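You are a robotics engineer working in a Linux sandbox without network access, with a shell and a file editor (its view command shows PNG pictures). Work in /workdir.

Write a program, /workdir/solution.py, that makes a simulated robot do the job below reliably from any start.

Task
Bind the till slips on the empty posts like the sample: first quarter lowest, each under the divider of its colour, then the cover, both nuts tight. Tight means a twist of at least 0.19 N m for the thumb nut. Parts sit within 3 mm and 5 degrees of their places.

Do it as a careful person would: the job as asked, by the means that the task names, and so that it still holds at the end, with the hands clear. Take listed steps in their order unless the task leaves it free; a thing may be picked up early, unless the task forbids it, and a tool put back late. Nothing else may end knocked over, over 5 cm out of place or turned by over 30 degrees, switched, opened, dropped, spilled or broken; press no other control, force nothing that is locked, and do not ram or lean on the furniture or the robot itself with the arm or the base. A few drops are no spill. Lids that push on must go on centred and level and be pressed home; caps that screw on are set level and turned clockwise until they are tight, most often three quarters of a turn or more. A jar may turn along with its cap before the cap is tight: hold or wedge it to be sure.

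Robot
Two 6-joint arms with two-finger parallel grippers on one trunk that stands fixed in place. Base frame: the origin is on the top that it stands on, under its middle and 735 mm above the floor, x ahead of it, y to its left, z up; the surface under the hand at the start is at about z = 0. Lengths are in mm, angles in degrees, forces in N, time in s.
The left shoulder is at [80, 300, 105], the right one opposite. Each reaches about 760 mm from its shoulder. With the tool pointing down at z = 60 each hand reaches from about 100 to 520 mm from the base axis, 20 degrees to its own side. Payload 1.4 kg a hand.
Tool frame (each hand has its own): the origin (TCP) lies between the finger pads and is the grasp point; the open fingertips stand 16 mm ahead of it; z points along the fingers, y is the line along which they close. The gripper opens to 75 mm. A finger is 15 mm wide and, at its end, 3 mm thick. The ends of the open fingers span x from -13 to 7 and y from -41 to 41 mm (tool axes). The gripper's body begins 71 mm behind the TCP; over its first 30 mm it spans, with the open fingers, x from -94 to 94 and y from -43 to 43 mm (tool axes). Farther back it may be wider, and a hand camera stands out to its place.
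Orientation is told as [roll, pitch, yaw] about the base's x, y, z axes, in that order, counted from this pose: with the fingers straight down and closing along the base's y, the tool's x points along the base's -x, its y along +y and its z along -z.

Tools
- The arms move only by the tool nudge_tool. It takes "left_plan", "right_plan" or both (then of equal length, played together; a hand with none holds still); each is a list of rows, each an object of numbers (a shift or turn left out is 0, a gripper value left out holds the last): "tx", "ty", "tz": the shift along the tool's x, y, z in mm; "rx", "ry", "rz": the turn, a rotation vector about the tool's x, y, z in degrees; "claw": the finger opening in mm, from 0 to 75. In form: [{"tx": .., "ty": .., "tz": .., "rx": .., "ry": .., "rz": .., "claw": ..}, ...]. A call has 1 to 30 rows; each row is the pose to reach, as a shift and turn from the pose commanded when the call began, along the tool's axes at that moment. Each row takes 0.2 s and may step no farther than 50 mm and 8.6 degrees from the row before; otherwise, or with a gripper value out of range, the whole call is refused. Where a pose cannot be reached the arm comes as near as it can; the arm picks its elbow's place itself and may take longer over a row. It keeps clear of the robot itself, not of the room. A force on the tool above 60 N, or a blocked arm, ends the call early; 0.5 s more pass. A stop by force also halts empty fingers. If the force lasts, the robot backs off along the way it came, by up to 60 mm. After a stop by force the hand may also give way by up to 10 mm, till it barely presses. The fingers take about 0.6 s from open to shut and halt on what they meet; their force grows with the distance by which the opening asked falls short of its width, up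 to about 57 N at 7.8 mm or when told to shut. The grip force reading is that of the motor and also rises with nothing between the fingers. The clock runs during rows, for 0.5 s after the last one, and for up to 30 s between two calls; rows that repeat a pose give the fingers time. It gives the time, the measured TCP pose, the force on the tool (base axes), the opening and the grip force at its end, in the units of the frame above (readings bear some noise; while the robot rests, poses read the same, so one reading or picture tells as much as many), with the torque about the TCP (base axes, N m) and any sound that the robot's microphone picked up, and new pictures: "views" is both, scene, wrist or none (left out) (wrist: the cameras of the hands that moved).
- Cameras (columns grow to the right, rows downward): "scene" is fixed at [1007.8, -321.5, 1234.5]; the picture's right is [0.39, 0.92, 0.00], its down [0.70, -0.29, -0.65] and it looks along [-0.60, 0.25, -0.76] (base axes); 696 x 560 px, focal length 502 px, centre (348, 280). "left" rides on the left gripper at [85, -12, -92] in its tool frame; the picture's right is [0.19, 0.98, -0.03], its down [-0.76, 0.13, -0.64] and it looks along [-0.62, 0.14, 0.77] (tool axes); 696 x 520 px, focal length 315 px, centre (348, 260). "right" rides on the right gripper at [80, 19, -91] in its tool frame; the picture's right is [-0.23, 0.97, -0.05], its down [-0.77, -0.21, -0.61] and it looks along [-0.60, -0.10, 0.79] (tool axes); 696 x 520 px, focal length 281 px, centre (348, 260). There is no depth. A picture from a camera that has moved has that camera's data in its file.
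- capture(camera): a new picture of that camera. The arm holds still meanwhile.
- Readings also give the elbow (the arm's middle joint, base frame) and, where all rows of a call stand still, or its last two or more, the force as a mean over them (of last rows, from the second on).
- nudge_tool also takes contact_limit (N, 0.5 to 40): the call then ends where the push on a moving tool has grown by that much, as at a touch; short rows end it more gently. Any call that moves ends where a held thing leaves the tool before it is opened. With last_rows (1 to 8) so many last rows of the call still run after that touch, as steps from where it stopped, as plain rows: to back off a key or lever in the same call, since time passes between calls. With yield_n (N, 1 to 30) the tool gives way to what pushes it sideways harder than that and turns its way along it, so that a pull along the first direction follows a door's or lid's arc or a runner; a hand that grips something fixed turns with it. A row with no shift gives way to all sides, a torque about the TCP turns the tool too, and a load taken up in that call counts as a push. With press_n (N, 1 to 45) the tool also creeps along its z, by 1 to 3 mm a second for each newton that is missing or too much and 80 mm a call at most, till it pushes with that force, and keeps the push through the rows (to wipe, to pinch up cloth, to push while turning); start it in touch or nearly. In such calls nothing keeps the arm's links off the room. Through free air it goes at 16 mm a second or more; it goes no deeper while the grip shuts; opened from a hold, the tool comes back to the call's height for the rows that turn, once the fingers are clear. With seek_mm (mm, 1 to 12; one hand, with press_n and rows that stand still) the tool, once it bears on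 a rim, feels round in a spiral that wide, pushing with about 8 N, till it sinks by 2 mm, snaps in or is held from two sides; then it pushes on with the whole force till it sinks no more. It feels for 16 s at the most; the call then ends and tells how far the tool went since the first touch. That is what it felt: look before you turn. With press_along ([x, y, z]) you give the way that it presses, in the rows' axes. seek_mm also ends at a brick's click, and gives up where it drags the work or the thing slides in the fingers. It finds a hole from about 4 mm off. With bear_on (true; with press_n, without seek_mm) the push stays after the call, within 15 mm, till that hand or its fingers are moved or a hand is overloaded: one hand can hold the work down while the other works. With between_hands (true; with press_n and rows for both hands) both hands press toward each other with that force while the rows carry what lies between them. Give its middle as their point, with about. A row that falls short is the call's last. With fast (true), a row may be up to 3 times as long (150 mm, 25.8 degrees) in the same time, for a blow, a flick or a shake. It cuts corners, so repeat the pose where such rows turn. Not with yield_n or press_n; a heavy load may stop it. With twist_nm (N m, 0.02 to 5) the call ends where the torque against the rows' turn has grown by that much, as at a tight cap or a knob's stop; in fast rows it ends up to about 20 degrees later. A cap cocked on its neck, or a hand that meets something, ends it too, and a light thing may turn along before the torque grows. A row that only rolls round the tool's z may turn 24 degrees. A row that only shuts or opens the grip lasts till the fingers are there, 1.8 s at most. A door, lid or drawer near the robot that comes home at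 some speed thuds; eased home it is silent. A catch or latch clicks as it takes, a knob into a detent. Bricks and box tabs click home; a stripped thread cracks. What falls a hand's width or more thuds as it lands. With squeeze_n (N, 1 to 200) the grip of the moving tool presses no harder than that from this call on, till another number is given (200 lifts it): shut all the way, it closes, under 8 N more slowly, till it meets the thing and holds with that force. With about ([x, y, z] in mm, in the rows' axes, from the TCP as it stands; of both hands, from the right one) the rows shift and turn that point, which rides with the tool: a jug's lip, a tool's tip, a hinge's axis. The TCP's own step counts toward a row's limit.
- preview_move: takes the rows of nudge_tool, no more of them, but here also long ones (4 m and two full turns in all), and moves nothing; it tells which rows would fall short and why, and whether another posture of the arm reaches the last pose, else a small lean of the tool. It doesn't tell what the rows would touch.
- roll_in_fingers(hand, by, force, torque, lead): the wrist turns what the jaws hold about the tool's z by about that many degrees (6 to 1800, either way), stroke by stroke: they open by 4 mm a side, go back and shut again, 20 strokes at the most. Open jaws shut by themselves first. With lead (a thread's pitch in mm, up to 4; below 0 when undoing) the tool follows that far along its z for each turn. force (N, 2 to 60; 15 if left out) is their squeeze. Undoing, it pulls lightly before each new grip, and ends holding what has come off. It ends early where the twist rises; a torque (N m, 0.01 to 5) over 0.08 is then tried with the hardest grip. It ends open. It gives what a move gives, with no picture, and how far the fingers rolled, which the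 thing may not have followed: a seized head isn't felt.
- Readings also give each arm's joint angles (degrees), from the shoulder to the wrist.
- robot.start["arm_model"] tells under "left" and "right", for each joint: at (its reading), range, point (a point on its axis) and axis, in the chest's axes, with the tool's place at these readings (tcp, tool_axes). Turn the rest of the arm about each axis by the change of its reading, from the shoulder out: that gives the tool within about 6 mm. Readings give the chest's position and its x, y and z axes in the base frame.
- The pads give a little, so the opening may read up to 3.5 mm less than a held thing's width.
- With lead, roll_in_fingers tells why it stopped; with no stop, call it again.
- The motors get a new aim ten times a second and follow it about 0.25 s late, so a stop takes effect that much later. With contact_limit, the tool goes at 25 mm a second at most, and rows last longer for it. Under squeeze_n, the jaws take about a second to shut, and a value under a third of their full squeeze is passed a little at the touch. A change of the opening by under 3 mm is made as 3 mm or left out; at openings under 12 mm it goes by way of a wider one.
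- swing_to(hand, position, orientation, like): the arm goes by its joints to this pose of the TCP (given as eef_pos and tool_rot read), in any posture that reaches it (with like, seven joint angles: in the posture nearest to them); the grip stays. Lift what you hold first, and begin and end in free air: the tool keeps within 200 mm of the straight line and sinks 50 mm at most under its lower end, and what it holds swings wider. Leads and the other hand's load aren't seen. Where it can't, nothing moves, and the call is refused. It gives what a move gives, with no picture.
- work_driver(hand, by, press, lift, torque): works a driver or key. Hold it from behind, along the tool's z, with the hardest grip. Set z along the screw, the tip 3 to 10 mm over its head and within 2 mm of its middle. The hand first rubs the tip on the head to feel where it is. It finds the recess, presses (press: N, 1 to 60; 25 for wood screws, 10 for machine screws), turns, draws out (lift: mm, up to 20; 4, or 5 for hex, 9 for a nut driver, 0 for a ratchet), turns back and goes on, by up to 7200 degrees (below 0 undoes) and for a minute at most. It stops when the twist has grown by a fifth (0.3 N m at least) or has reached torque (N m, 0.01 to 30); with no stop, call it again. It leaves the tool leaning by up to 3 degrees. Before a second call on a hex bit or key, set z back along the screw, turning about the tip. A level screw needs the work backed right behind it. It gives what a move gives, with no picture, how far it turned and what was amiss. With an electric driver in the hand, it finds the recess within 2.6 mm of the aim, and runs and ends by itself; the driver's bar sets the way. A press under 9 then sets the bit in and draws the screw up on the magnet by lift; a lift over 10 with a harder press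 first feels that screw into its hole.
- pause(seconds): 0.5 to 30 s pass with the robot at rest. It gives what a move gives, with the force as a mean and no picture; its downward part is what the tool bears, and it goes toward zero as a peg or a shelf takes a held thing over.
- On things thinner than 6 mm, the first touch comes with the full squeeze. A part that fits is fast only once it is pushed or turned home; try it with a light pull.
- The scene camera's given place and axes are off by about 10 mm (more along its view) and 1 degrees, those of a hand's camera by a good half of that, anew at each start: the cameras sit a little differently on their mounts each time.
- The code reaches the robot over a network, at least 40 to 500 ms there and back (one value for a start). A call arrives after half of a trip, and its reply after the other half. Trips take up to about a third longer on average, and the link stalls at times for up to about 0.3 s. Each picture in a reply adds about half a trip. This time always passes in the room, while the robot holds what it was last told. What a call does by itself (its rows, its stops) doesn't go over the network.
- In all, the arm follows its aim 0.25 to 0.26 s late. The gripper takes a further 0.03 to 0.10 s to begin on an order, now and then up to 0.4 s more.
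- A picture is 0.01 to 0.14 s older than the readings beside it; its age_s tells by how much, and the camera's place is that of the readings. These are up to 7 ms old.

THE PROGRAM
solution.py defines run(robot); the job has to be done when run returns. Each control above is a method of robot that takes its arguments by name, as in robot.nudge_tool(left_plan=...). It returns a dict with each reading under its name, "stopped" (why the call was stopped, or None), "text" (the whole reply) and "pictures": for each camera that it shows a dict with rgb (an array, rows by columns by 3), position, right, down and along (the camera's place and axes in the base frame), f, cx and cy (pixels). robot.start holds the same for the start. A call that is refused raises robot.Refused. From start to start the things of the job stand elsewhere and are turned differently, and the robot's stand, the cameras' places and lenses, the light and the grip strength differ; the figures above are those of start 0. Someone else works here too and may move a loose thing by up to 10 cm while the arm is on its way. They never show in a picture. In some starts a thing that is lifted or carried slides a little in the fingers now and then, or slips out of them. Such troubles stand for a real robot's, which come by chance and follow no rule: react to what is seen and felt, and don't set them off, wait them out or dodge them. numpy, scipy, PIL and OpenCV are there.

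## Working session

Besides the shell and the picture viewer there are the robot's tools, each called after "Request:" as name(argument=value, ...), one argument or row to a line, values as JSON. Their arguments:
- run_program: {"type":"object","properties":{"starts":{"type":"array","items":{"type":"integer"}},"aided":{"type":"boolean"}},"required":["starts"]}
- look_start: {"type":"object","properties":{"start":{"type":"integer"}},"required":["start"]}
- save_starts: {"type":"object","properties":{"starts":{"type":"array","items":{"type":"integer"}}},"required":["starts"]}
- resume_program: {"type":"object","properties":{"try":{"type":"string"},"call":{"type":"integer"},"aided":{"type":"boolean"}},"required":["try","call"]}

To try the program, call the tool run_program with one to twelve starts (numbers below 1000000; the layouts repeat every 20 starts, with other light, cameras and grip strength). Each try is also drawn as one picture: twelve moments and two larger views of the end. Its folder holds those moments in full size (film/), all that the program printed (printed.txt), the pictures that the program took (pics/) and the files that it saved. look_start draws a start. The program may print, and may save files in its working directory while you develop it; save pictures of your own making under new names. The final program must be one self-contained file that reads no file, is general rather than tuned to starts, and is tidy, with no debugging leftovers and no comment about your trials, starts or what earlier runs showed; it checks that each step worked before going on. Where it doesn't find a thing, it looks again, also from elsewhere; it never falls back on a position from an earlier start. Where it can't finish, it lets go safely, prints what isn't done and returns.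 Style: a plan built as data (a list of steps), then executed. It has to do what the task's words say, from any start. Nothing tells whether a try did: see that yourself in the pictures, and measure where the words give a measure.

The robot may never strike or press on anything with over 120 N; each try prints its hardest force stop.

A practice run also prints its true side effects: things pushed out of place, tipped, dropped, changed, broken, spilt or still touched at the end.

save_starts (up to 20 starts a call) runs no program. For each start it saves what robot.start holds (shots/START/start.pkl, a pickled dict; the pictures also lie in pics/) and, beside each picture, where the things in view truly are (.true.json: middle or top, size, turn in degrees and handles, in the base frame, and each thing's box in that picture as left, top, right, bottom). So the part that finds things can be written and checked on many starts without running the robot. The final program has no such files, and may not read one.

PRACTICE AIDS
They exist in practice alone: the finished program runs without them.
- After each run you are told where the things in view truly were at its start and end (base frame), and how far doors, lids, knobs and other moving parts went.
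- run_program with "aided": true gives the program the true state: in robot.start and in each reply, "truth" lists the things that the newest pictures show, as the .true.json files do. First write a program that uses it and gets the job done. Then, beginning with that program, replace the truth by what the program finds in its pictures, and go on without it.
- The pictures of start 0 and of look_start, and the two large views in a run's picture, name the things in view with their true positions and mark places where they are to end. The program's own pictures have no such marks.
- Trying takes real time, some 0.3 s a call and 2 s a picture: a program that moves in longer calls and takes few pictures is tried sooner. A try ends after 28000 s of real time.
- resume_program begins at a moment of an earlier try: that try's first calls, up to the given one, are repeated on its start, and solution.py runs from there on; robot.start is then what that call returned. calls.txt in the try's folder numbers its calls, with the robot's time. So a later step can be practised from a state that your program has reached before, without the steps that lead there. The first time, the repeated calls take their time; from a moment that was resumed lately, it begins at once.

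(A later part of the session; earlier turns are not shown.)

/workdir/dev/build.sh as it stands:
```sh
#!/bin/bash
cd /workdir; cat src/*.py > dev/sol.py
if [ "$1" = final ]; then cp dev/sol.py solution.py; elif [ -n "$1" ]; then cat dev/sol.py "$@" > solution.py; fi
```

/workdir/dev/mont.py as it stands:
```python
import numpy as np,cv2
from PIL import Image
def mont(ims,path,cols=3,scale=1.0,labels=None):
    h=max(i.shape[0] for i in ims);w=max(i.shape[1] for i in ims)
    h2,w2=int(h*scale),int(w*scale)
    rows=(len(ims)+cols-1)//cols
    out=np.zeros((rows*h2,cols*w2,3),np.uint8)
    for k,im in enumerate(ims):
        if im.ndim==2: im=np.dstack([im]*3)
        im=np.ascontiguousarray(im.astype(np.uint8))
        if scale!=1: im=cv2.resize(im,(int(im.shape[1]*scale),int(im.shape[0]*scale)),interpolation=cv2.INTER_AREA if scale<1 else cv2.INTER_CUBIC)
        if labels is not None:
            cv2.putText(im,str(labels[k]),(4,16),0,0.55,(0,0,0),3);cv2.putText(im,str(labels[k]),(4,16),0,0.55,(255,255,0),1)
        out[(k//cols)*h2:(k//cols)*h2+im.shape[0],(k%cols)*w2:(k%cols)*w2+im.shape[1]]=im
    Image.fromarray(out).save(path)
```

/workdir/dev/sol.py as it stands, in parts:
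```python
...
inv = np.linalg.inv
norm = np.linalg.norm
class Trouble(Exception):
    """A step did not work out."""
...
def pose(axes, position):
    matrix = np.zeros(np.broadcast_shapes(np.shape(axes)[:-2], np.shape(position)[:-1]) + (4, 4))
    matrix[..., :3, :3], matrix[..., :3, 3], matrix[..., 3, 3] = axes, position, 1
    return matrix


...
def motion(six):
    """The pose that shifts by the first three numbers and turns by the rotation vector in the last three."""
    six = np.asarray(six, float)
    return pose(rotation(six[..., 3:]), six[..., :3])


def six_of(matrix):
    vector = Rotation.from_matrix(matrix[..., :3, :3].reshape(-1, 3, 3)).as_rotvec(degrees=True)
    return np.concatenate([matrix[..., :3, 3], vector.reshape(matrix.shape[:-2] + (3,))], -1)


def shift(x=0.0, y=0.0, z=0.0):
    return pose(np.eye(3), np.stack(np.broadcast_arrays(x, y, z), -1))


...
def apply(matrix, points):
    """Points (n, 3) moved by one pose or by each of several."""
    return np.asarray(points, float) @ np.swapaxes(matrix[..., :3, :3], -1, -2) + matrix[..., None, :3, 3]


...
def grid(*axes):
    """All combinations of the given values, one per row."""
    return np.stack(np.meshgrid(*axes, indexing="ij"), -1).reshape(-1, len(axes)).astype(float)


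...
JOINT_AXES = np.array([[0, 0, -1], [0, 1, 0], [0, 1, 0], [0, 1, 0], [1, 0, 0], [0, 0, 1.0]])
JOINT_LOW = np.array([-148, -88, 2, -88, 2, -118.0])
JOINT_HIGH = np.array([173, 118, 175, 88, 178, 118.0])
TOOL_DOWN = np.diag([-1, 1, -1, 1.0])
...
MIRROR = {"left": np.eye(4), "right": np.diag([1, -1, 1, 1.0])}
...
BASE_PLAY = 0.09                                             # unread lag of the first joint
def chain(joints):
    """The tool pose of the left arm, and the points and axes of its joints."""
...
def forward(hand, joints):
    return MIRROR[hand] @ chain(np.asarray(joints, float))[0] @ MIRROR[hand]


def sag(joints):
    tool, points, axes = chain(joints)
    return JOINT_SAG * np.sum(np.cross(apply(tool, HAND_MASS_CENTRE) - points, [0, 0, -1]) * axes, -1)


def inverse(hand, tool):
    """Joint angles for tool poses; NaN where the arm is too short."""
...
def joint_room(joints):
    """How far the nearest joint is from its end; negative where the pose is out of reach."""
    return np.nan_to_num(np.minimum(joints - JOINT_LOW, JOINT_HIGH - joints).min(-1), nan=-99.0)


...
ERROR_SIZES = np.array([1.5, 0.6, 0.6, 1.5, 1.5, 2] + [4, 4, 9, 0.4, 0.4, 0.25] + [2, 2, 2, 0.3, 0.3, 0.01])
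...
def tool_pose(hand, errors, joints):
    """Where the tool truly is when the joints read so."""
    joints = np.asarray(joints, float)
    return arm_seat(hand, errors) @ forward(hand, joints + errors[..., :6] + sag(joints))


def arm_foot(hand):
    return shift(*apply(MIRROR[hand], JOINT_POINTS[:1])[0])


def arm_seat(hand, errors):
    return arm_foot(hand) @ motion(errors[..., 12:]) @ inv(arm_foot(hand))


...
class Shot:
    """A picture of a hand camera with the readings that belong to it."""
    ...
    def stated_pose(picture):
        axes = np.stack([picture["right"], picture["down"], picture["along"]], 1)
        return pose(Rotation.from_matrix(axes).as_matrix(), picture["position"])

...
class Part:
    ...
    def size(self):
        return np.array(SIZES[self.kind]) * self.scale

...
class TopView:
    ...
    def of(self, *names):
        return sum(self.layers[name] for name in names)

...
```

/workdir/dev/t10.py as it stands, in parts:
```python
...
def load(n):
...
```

Request:
run_program(
  starts=[3],
  aided=true,
)

```text
start 3: the program ran to its end; ended at 161 s after 66 calls; force stops 0; side effects: slips wad1 is still touched; picture: runs/012_start3/film.png
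truly, at the start (base frame, mm): file back middle [335.0, 195.0, 27.0], turned 90.0 degrees; yellow slip bundle middle [455.0, 343.0, 0.0], turned 131.0 degrees; yellow divider middle [292.0, -35.0, 8.0], turned 99.0 degrees; green slip bundle middle [369.0, 625.0, -1.0], turned 30.0 degrees; green divider middle [512.0, -151.0, -2.0], turned -60.0 degrees; blue slip bundle middle [471.0, 101.0, 0.0], turned -176.0 degrees; blue divider middle [234.0, 81.0, 3.0], turned 47.0 degrees; pink slip bundle middle [537.0, 522.0, 0.0], turned -70.0 degrees; pink divider middle [333.0, -118.0, 7.0], turned -162.0 degrees; file cover middle [492.0, -12.0, 6.0], turned -159.0 degrees; thumb nut middle [392.0, 246.0, 2.0], turned 61.0 degrees; thumb nut middle [425.0, 170.0, 2.0], turned -82.0 degrees; black desk pad middle [392.0, 218.0, -6.0], turned 94.0 degrees; finished slip file middle [320.0, 468.0, 29.0], turned 91.0 degrees; sample sign middle [248.0, 468.0, 51.0], turned 94.0 degrees; wooden rest middle [496.0, -63.0, 0.0], turned 94.0 degrees
truly, at the end (base frame, mm): file back middle [335.0, 195.0, 27.0], turned 90.0 degrees; yellow slip bundle middle [338.0, 200.0, 89.0], turned 90.0 degrees; yellow divider middle [292.0, -35.0, 8.0], turned 99.0 degrees; green slip bundle middle [369.0, 625.0, -1.0], turned 30.0 degrees; green divider middle [512.0, -151.0, -2.0], turned -60.0 degrees; blue slip bundle middle [471.0, 101.0, 0.0], turned -176.0 degrees; blue divider middle [234.0, 81.0, 3.0], turned 47.0 degrees; pink slip bundle middle [537.0, 522.0, 0.0], turned -70.0 degrees; pink divider middle [333.0, -118.0, 7.0], turned -162.0 degrees; file cover middle [492.0, -12.0, 6.0], turned -159.0 degrees; thumb nut middle [392.0, 246.0, 2.0], turned 61.0 degrees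; thumb nut middle [425.0, 170.0, 2.0], turned -82.0 degrees; black desk pad middle [392.0, 218.0, -6.0], turned 94.0 degrees; wooden rest middle [323.0, -34.0, 1.0], turned 98.0 degrees; finished slip file middle [320.0, 468.0, 29.0], turned 91.0 degrees; sample sign middle [248.0, 468.0, 51.0], turned 94.0 degrees
.0, 27.0], 90.0, 0)] [([335.0, 198.0, 63.0], 90.0, 0)]
z-14 [336.  199.8  80.8] aim-read [0. 0. 0.] F [-0.6, 0.5, 0.2] [0.06, 0.05, 0.02] 53.5 stopped in row 6 (left hand): the force on the tool changed by as much as was asked; the commanded pose now lies on the row's line, as far along as the tool got 
  hold [-0.5, 0.12, -1.46, 0.16, -0.18, -0.11] 0.98
  on file [ 3.4  2.1 65.9  0.3 -0.3  0. ] [([335.0, 195.0, 27.0], 90.0, 0)] [([333.0, 199.0, 63.0], 90.0, 0)]
  hold [-0.48, 0.13, -1.43, 0.12, -0.15, -0.11] 1.0
  back [-0.06, -0.48, -0.01, -0.0, 0.0, 0.01] 0.86
  hold [-0.58, 0.14, -1.46, 0.04, -0.2, -0.1] 1.0
  back [0.0, 0.0, 0.0, 0.0, 0.0, -0.02] 0.92
over [337.  196.6  84.3] aim-read [-0.5  0.5  1.5] F [0.3, 0.0, -1.9] [-0.03, -0.07, -0.02] 53.5  
z-3 [337.3 196.2  78.6] aim-read [-1.1  0.1  0.2] F [1.3, -0.2, -0.2] [0.09, 0.04, 0.03] 53.5  
  hold [-0.47, 0.13, -1.44, 0.15, -0.16, -0.1] 1.0
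  on file [-0.5  1.4 63.6 -0.1  0.5 -0. ] [([335.0, 195.0, 27.0], 90.0, 0)] [([335.0, 196.0, 61.0], 90.0, 1)]
z-8 [337.2 196.2  73.6] aim-read [-0.9  0.5  0.2] F [0.8, 0.7, -0.3] [0.01, -0.01, -0.05] 53.5  
  hold [-0.46, 0.12, -1.45, 0.17, -0.18, -0.1] 1.0
  on file [-0.6  1.2 58.5 -0.1  0.5  0. ] [([335.0, 195.0, 27.0], 90.0, 0)] [([335.0, 196.0, 56.0], 90.0, 1)]
z-14 [336.7 196.4  67. ] aim-read [-0.4  0.1  0.8] F [1.0, -1.5, -0.5] [0.07, 0.07, 0.02] 53.5  
  hold [-0.35, 0.15, -1.46, -0.03, -0.1, -0.1] 0.86
  on file [-0.3  1.6 52.1 -0.5  0.7 -0. ] [([335.0, 195.0, 27.0], 90.0, 0)] [([335.0, 196.0, 49.0], 90.0, 1)]
  hold [-0.48, 0.18, -1.35, 0.06, -0.24, -0.06] 1.0
  back [0.34, 0.18, -0.01, -0.0, -0.0, 0.06] 0.86
  hold [-0.5, 0.13, -1.44, 0.16, -0.19, -0.09] 1.0
  back [0.0, 0.11, 0.0, 0.0, 0.0, -0.07] 0.92
over [338.8 201.3  83.3] aim-read [-0.2  0.   2.4] F [0.4, -0.1, -0.7] [0.02, 0.02, 0.01] 53.5  
z-3 [339.8 200.7  80.8] aim-read [-1.3  0.3 -2.1] F [1.9, -0.7, 2.4] [0.01, 0.09, -0.01] 53.5  
  hold [-0.48, 0.12, -1.44, 0.19, -0.18, -0.1] 1.0
  on file [ 3.7 -1.5 65.9  0.   0.5  0.1] [([335.0, 195.0, 27.0], 90.0, 0)] [([337.0, 201.0, 63.0], 91.0, 1)]
z-8 [338.7 201.7  80.6] aim-read [0. 0. 0.] F [-1.2, 1.5, 0.1] [0.0, 0.03, 0.0] 53.5 stopped in row 4 (left hand): the force on the tool changed by as much as was asked; the commanded pose now lies on the row's line, as far along as the tool got 
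  hold [-0.53, 0.13, -1.45, 0.12, -0.21, -0.09] 1.0
  on file [ 4.8 -0.4 65.9  0.2  0.1  0.2] [([335.0, 195.0, 27.0], 90.0, 0)] [([336.0, 201.0, 63.0], 90.0, 0)]
```

```bash
cd /workdir && grep -v hold runs/012_start3/printed.txt | cut -c1-150 | head -24; cat > dev/t13.py <<'E'
import pickle,sys
sys.path.insert(0,'/workdir/dev')
from sol import *
from mont import mont
S=pickle.load(open(sys.argv[1]+'/shots.pkl','rb'));k=list(map(int,sys.argv[2:]))
mont([S[i]['rgb'] for i in k],'v/a.png',2 if len(k)<5 else 3,1 if len(k)<5 else .7,k)
E
python dev/t13.py runs/012_start3 2 3 4 7
```

```text
refit [-0.3 -0.3 -0.1 -0.2 -0.3  0. ] 0.8392857142857143
down [457.6 343.5  20.5] aim-read [-0.2  0.4 -3. ] F [1.6, 1.1, 0.8] [0.0, 0.02, -0.01] 75.0  
grip [457.2 343.4  19.1] aim-read [ 0.2 -0.  -1.6] F [1.3, -0.5, 1.1] [-0.01, 0.03, 0.0] 53.5  
lift [457.6 343.3  93.3] aim-read [-0.3 -0.   5.7] F [5.8, 0.0, -0.9] [0.03, -0.06, -0.03] 53.5  
  back [1.21, -0.84, -0.08, -0.0, -0.0, 0.15] 0.86
  back [-0.0, 0.35, 0.01, 0.0, -0.0, 0.04] 0.92
over [337.9 197.   84.2] aim-read [0.7 0.  1.4] F [0.1, 0.2, -0.3] [0.02, 0.0, -0.04] 53.5  
z-3 [338.8 196.7  79.4] aim-read [-0.3  0.4 -0.7] F [0.0, -0.5, 0.4] [0.04, 0.05, -0.01] 53.5  
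  on file [-0.  -1.  64.6  0.2  0.1 -0.1] [([335.0, 195.0, 27.0], 90.0, 0)] [([337.0, 196.0, 62.0], 90.0, 0)]
z-8 [338.8 196.2  74. ] aim-read [-0.4  0.4 -0.3] F [0.3, -0.1, 0.6] [0.01, 0.02, 0.0] 53.5  
  on file [-0.3 -0.5 59.1  0.3  0.1 -0.1] [([335.0, 195.0, 27.0], 90.0, 0)] [([336.0, 196.0, 56.0], 90.0, 1)]
z-14 [338.2 196.7  68.8] aim-read [ 0.3  0.4 -1.1] F [0.7, -1.1, 0.0] [0.0, 0.01, 0.04] 53.5  
  on file [-0.1 -0.3 53.6  0.4  0.2 -0. ] [([335.0, 195.0, 27.0], 90.0, 0)] [([336.0, 196.0, 51.0], 90.0, 1)]
  back [-0.13, -0.15, 0.0, 0.0, 0.0, -0.14] 0.86
  back [-0.0, 0.25, 0.0, 0.0, -0.0, 0.06] 0.91
over [338.6 198.2  84.3] aim-read [-0.2  0.3  1.4] F [0.3, 0.2, -0.8] [-0.02, 0.01, 0.01] 53.5  
z-3 [337.4 198.3  80.7] aim-read [ 1.   0.2 -2. ] F [4.0, -1.3, 3.0] [0.08, 0.12, -0.02] 53.5  
  on file [ 1.5  0.8 65.6  0.3  0.  -0.1] [([335.0, 195.0, 27.0], 90.0, 0)] [([335.0, 198.0, 63.0], 90.0, 0)]
z-8 [337.3 198.7  80.7] aim-read [ 1.1 -0.4 -7. ] F [2.3, -1.9, 4.9] [0.1, 0.16, -0.01] 53.5  
  on file [ 2.4  0.9 65.3  0.  -0.  -0.1] [([335.0, 195.0, 27.0], 90.0, 0)] [([335.0, 198.0, 63.0], 90.0, 0)]
z-14 [336.  199.8  80.8] aim-read [0. 0. 0.] F [-0.6, 0.5, 0.2] [0.06, 0.05, 0.02] 53.5 stopped in row 6 (left hand): the force on the tool changed by
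  on file [ 3.4  2.1 65.9  0.3 -0.3  0. ] [([335.0, 195.0, 27.0], 90.0, 0)] [([333.0, 199.0, 63.0], 90.0, 0)]
  back [-0.06, -0.48, -0.01, -0.0, 0.0, 0.01] 0.86
  back [0.0, 0.0, 0.0, 0.0, 0.0, -0.02] 0.92
```

View /workdir/v/a.png

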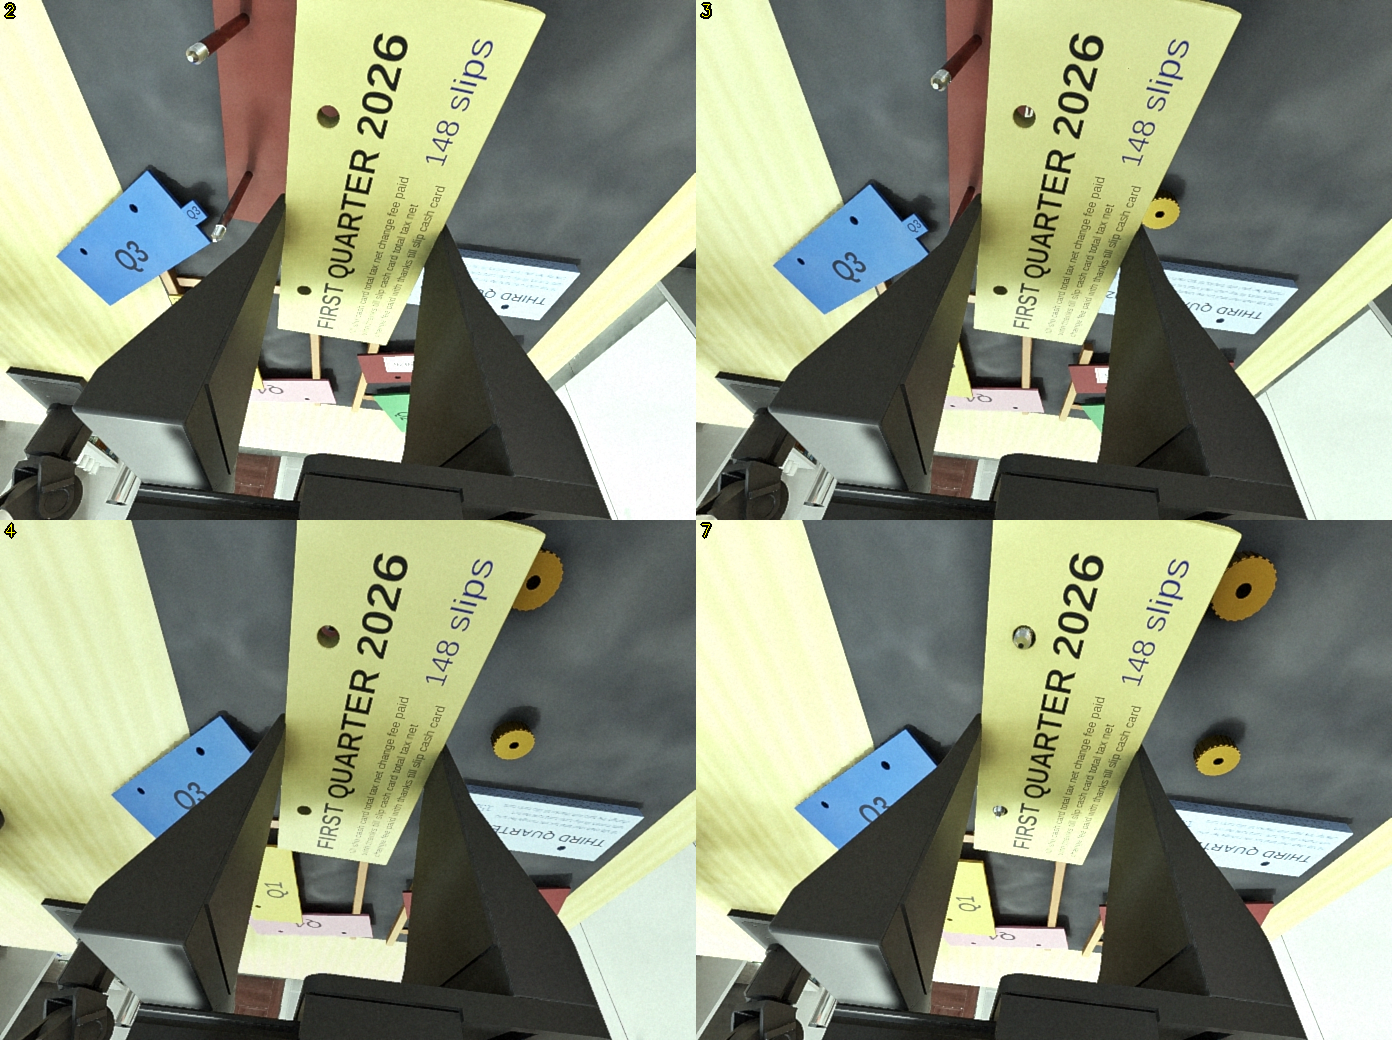

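```bash
cd /workdir
python - <<'E'
import re
p='/workdir/src/10_geometry.py';s=open(p).read()
s=s.replace("JOINT_LOW = np.array([-148, -88, 2, -88, 2, -118.0])","JOINT_LOW = np.array([-148, -88, 22, -88, 2, -118.0])         # the elbow stays short of straight")
open(p,'w').write(s)
E
cat > src/30_arm.py <<'E'

# ---------------------------------------------------------------- the arms

ROW_KEYS = ("tx", "ty", "tz", "rx", "ry", "rz")
OPEN = 75.0
RAISED = np.array([0, 5, 75, 80, 90, 0.0])
PARKED = np.array([-45, -30, 100, 80, 90, 0.0])
SURVEY = np.array([[37, 3, 88, 83, 120, -98], [2, -13, 117, 73, 138, -109], [-21, 19, 74, 83, 123, -107],
                   [-10, 10, 96, 81, 131, -70], [6, -13, 98, 80, 76, 59], [-41, 12, 68, 84, 61, 109],
                   [-43, 13, 92, 79, 40, 103], [34, 9, 70, 81, 81, 105], [16, 32, 69, 81, 49, 84],
                   [10, 12, 89, 82, 38, 26.0]])
TREMBLE = np.outer(np.linspace(0.3, 0, 10) * (-1) ** np.arange(10), [1, 1, -1, -1, 1, 1])
LIFT_STEP = 5

# The hand as balls (x, y, z, radius) in the tool frame; a finger's y counts from its inner face.
FINGERTIP = 16.0
FINGER_BALLS = np.array([[4, 1.5, 14.5, 1.5], [-1, 1.5, 14.5, 1.5], [-5.5, 1.5, 14.5, 1.5], [3, 3, 8, 3], [-6.5, 3, 8, 3],
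                         [1, 5, -2, 6], [-8, 5, -2, 6], [-1, 7, -14, 9], [-10, 7, -14, 9], [-4, 10, -30, 13],
                         [-16, 10, -30, 13], [-8, 14, -52, 18], [-34, 14, -54, 18]])
BODY_BALLS = np.vstack([grid([-72, -42, -12], [-42, -14, 14, 42], [-86], [26]),
                        [[35, 0, -104, 28], [76, -12, -98, 28], [76, 12, -98, 28], [-44, 0, -130, 50]]])
LINK_RADIUS = 48.0


def balls_at(frames, balls):
    points = apply(frames, balls[:, :3])
    return np.concatenate([points, np.broadcast_to(balls[:, 3:], points.shape[:-1] + (1,))], -1)


class Arm:
    """One arm. Its poses are true ones: the calibrated errors are taken out of the readings."""

    def __init__(self, robot, hand):
        self.robot, self.hand = robot, hand
        self.errors, self.drift, self.joints = np.zeros(len(ERROR_SIZES)), 0.0, None
        self.load, self.grip = None, None                    # the part in the fingers, and the tool's pose on it
        self.read(robot.start)
        self.mount = inv(forward(hand, self.joints)) @ Shot.stated_pose(robot.start["pictures"][hand])
        self.lose_aim()

    def read(self, reply):
        axes = Rotation.from_euler("xyz", reply[self.hand + "_tool_rot"], degrees=True).as_matrix()
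        joints = inverse(self.hand, pose(axes, reply[self.hand + "_eef_pos"]) @ TOOL_DOWN)
        if np.isnan(joints).any():
            raise Trouble(f"the {self.hand} arm is stretched out")
        if self.joints is not None:
            self.drift = float(np.clip(self.drift + (joints[0] - self.joints[0]) / BASE_PLAY, -1, 1))
        self.joints, self.opening, self.reply = joints, reply[self.hand + "_grip_width"], reply
        return reply

    def lose_aim(self):
        """Rows count from the commanded pose. Where that is not known, the reading has to stand in for it."""
        self.aim, self.aim_known = forward(self.hand, self.joints), False

    @property
    def tool(self):
        return tool_pose(self.hand, self.errors, self.joints - BASE_PLAY * self.drift * (np.arange(6) == 0))

    def joints_for(self, tool):
        """The joint readings at which the tool truly has this pose."""
        bent = inverse(self.hand, inv(arm_seat(self.hand, self.errors)) @ tool) - self.errors[:6]
        known = np.nan_to_num(bent)
        return bent - sag(known - sag(known))

    def balls(self, joints, opening):
        """The room that hand and links take up at these joint readings."""
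        hand = [(FINGER_BALLS + [0, opening / 2, 0, 0]) * [1, side, 1, 1] for side in (-1, 1)] + [BODY_BALLS]
        points = apply(arm_seat(self.hand, self.errors) @ MIRROR[self.hand], chain(joints + self.errors[:6])[1])
        links = np.stack([points[..., k, :] * (1 - share) + points[..., k + 1, :] * share for k, shares in
                          ((1, (0.6, 0.8, 1)), (2, (0.2, 0.4, 0.6, 0.8, 1)), (3, (1,))) for share in shares], -2)
        return np.concatenate([balls_at(tool_pose(self.hand, self.errors, joints), np.vstack(hand)),
                               np.insert(links, 3, LINK_RADIUS, -1)], -2)

    def column(self, joints):
        """Joint readings that lift the hand step by step: straight up while that can be reached, then by the shoulder."""
        heights, tool = np.arange(0, 205, LIFT_STEP), tool_pose(self.hand, self.errors, joints)
        straight = np.vstack([joints, self.joints_for(shift(z=heights[1:]) @ tool)])
        last = np.logical_and.accumulate(joint_room(straight[1:]) > 1).sum()
        path = straight[np.minimum(np.arange(len(heights)), last)]
        lever = max(norm((tool - arm_foot(self.hand))[:2, 3]), 200)
        path[:, 1] -= np.degrees(np.maximum(heights - heights[last], 0) / lever)
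        return path

    def play(self, path, claw=None, **options):
        """Plays joint readings as rows. Tells whether the robot stopped on the way."""
        aims, stopped = forward(self.hand, path), None
        while len(aims) and not stopped:
            sixes = six_of(inv(self.aim) @ aims[:30])
            rows = [dict(zip(ROW_KEYS, map(float, six)), **({} if claw is None else {"claw": float(claw)})) for six in sixes]
            stopped = self.read(self.robot.nudge_tool(**{self.hand + "_plan": rows}, **options))["stopped"]
            self.aim, aims = aims[:30][-1], aims[30:]
        if stopped:
            self.lose_aim()
            print("   stop:", stopped, self.reply.get("sound"))   #DEV
        if self.load and self.opening < 0.7 * self.load.size[1]:
            raise Trouble(f"the {self.load.name} is not between the fingers")
        return stopped

    def follow(self, path, stride=35.0, **options):
        """Goes through joint readings in rows of at most that many mm."""
        path = np.vstack([np.linspace(first, second, int(norm(second - first)) + 2) for first, second in zip(path, path[1:])])
        tools = forward(self.hand, path)
        steps = six_of(inv(tools[:-1]) @ tools[1:])
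        rows = np.r_[0, np.cumsum(np.maximum(norm(steps[:, :3], axis=1) / stride, norm(steps[:, 3:], axis=1) / 6.5))]
        marks = np.linspace(0, rows[-1], int(rows[-1]) + 2)[1:]
        return self.play(np.stack([np.interp(marks, rows, angles) for angles in path.T], 1), **options)

    def line(self, goal, stride=15.0, **options):
        """Moves the tool straight from where it was last sent to a pose."""
        start = tool_pose(self.hand, self.errors, inverse(self.hand, self.aim))
        path = self.joints_for(start @ motion(six_of(inv(start) @ goal) * np.linspace(0, 1, 12)[:, None]))
        if joint_room(path).min() < -1:
            raise Trouble(f"the {self.hand} arm does not reach there")
        return self.follow(path, stride, **options)

    def settle(self):
        """Trembles, so that the joints' friction does not hold the arm off its aim."""
        self.play(inverse(self.hand, self.aim) + TREMBLE)
        if not self.aim_known:
            self.aim, self.aim_known = forward(self.hand, self.joints), True

    def claw(self, opening):
        self.play(inverse(self.hand, self.aim)[None], claw=opening)

    def let_go(self, opening=OPEN):
        self.load = self.grip = None
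        self.claw(opening)

    def shot(self):
        picture = self.robot.capture(camera=self.hand)["pictures"][self.hand]
        return Shot(self.hand, picture, self.mount, self.opening, self.drift, self.errors)

E
cat > dev/t14.py <<'E'
import pickle,sys
sys.path.insert(0,'/workdir/dev')
from sol import *
from mont import mont
ims=[];ns=list(map(int,sys.argv[1:]))
for n in ns:
    d,_=pickle.load(open(f'dev/cal/desk{n}.pkl','rb'));g=d.ground
    ims.append((np.dstack([g.of('brown','yellow'),g.of('table','cream'),g.of('pad')])*255)[:,60:680])
mont(ims,'v/a.png',3,.8,ns)
E
dev/build.sh; python dev/t14.py 100 101 102 103 104 105 106 107 108 109 111 112
```

```text
(no output)
```

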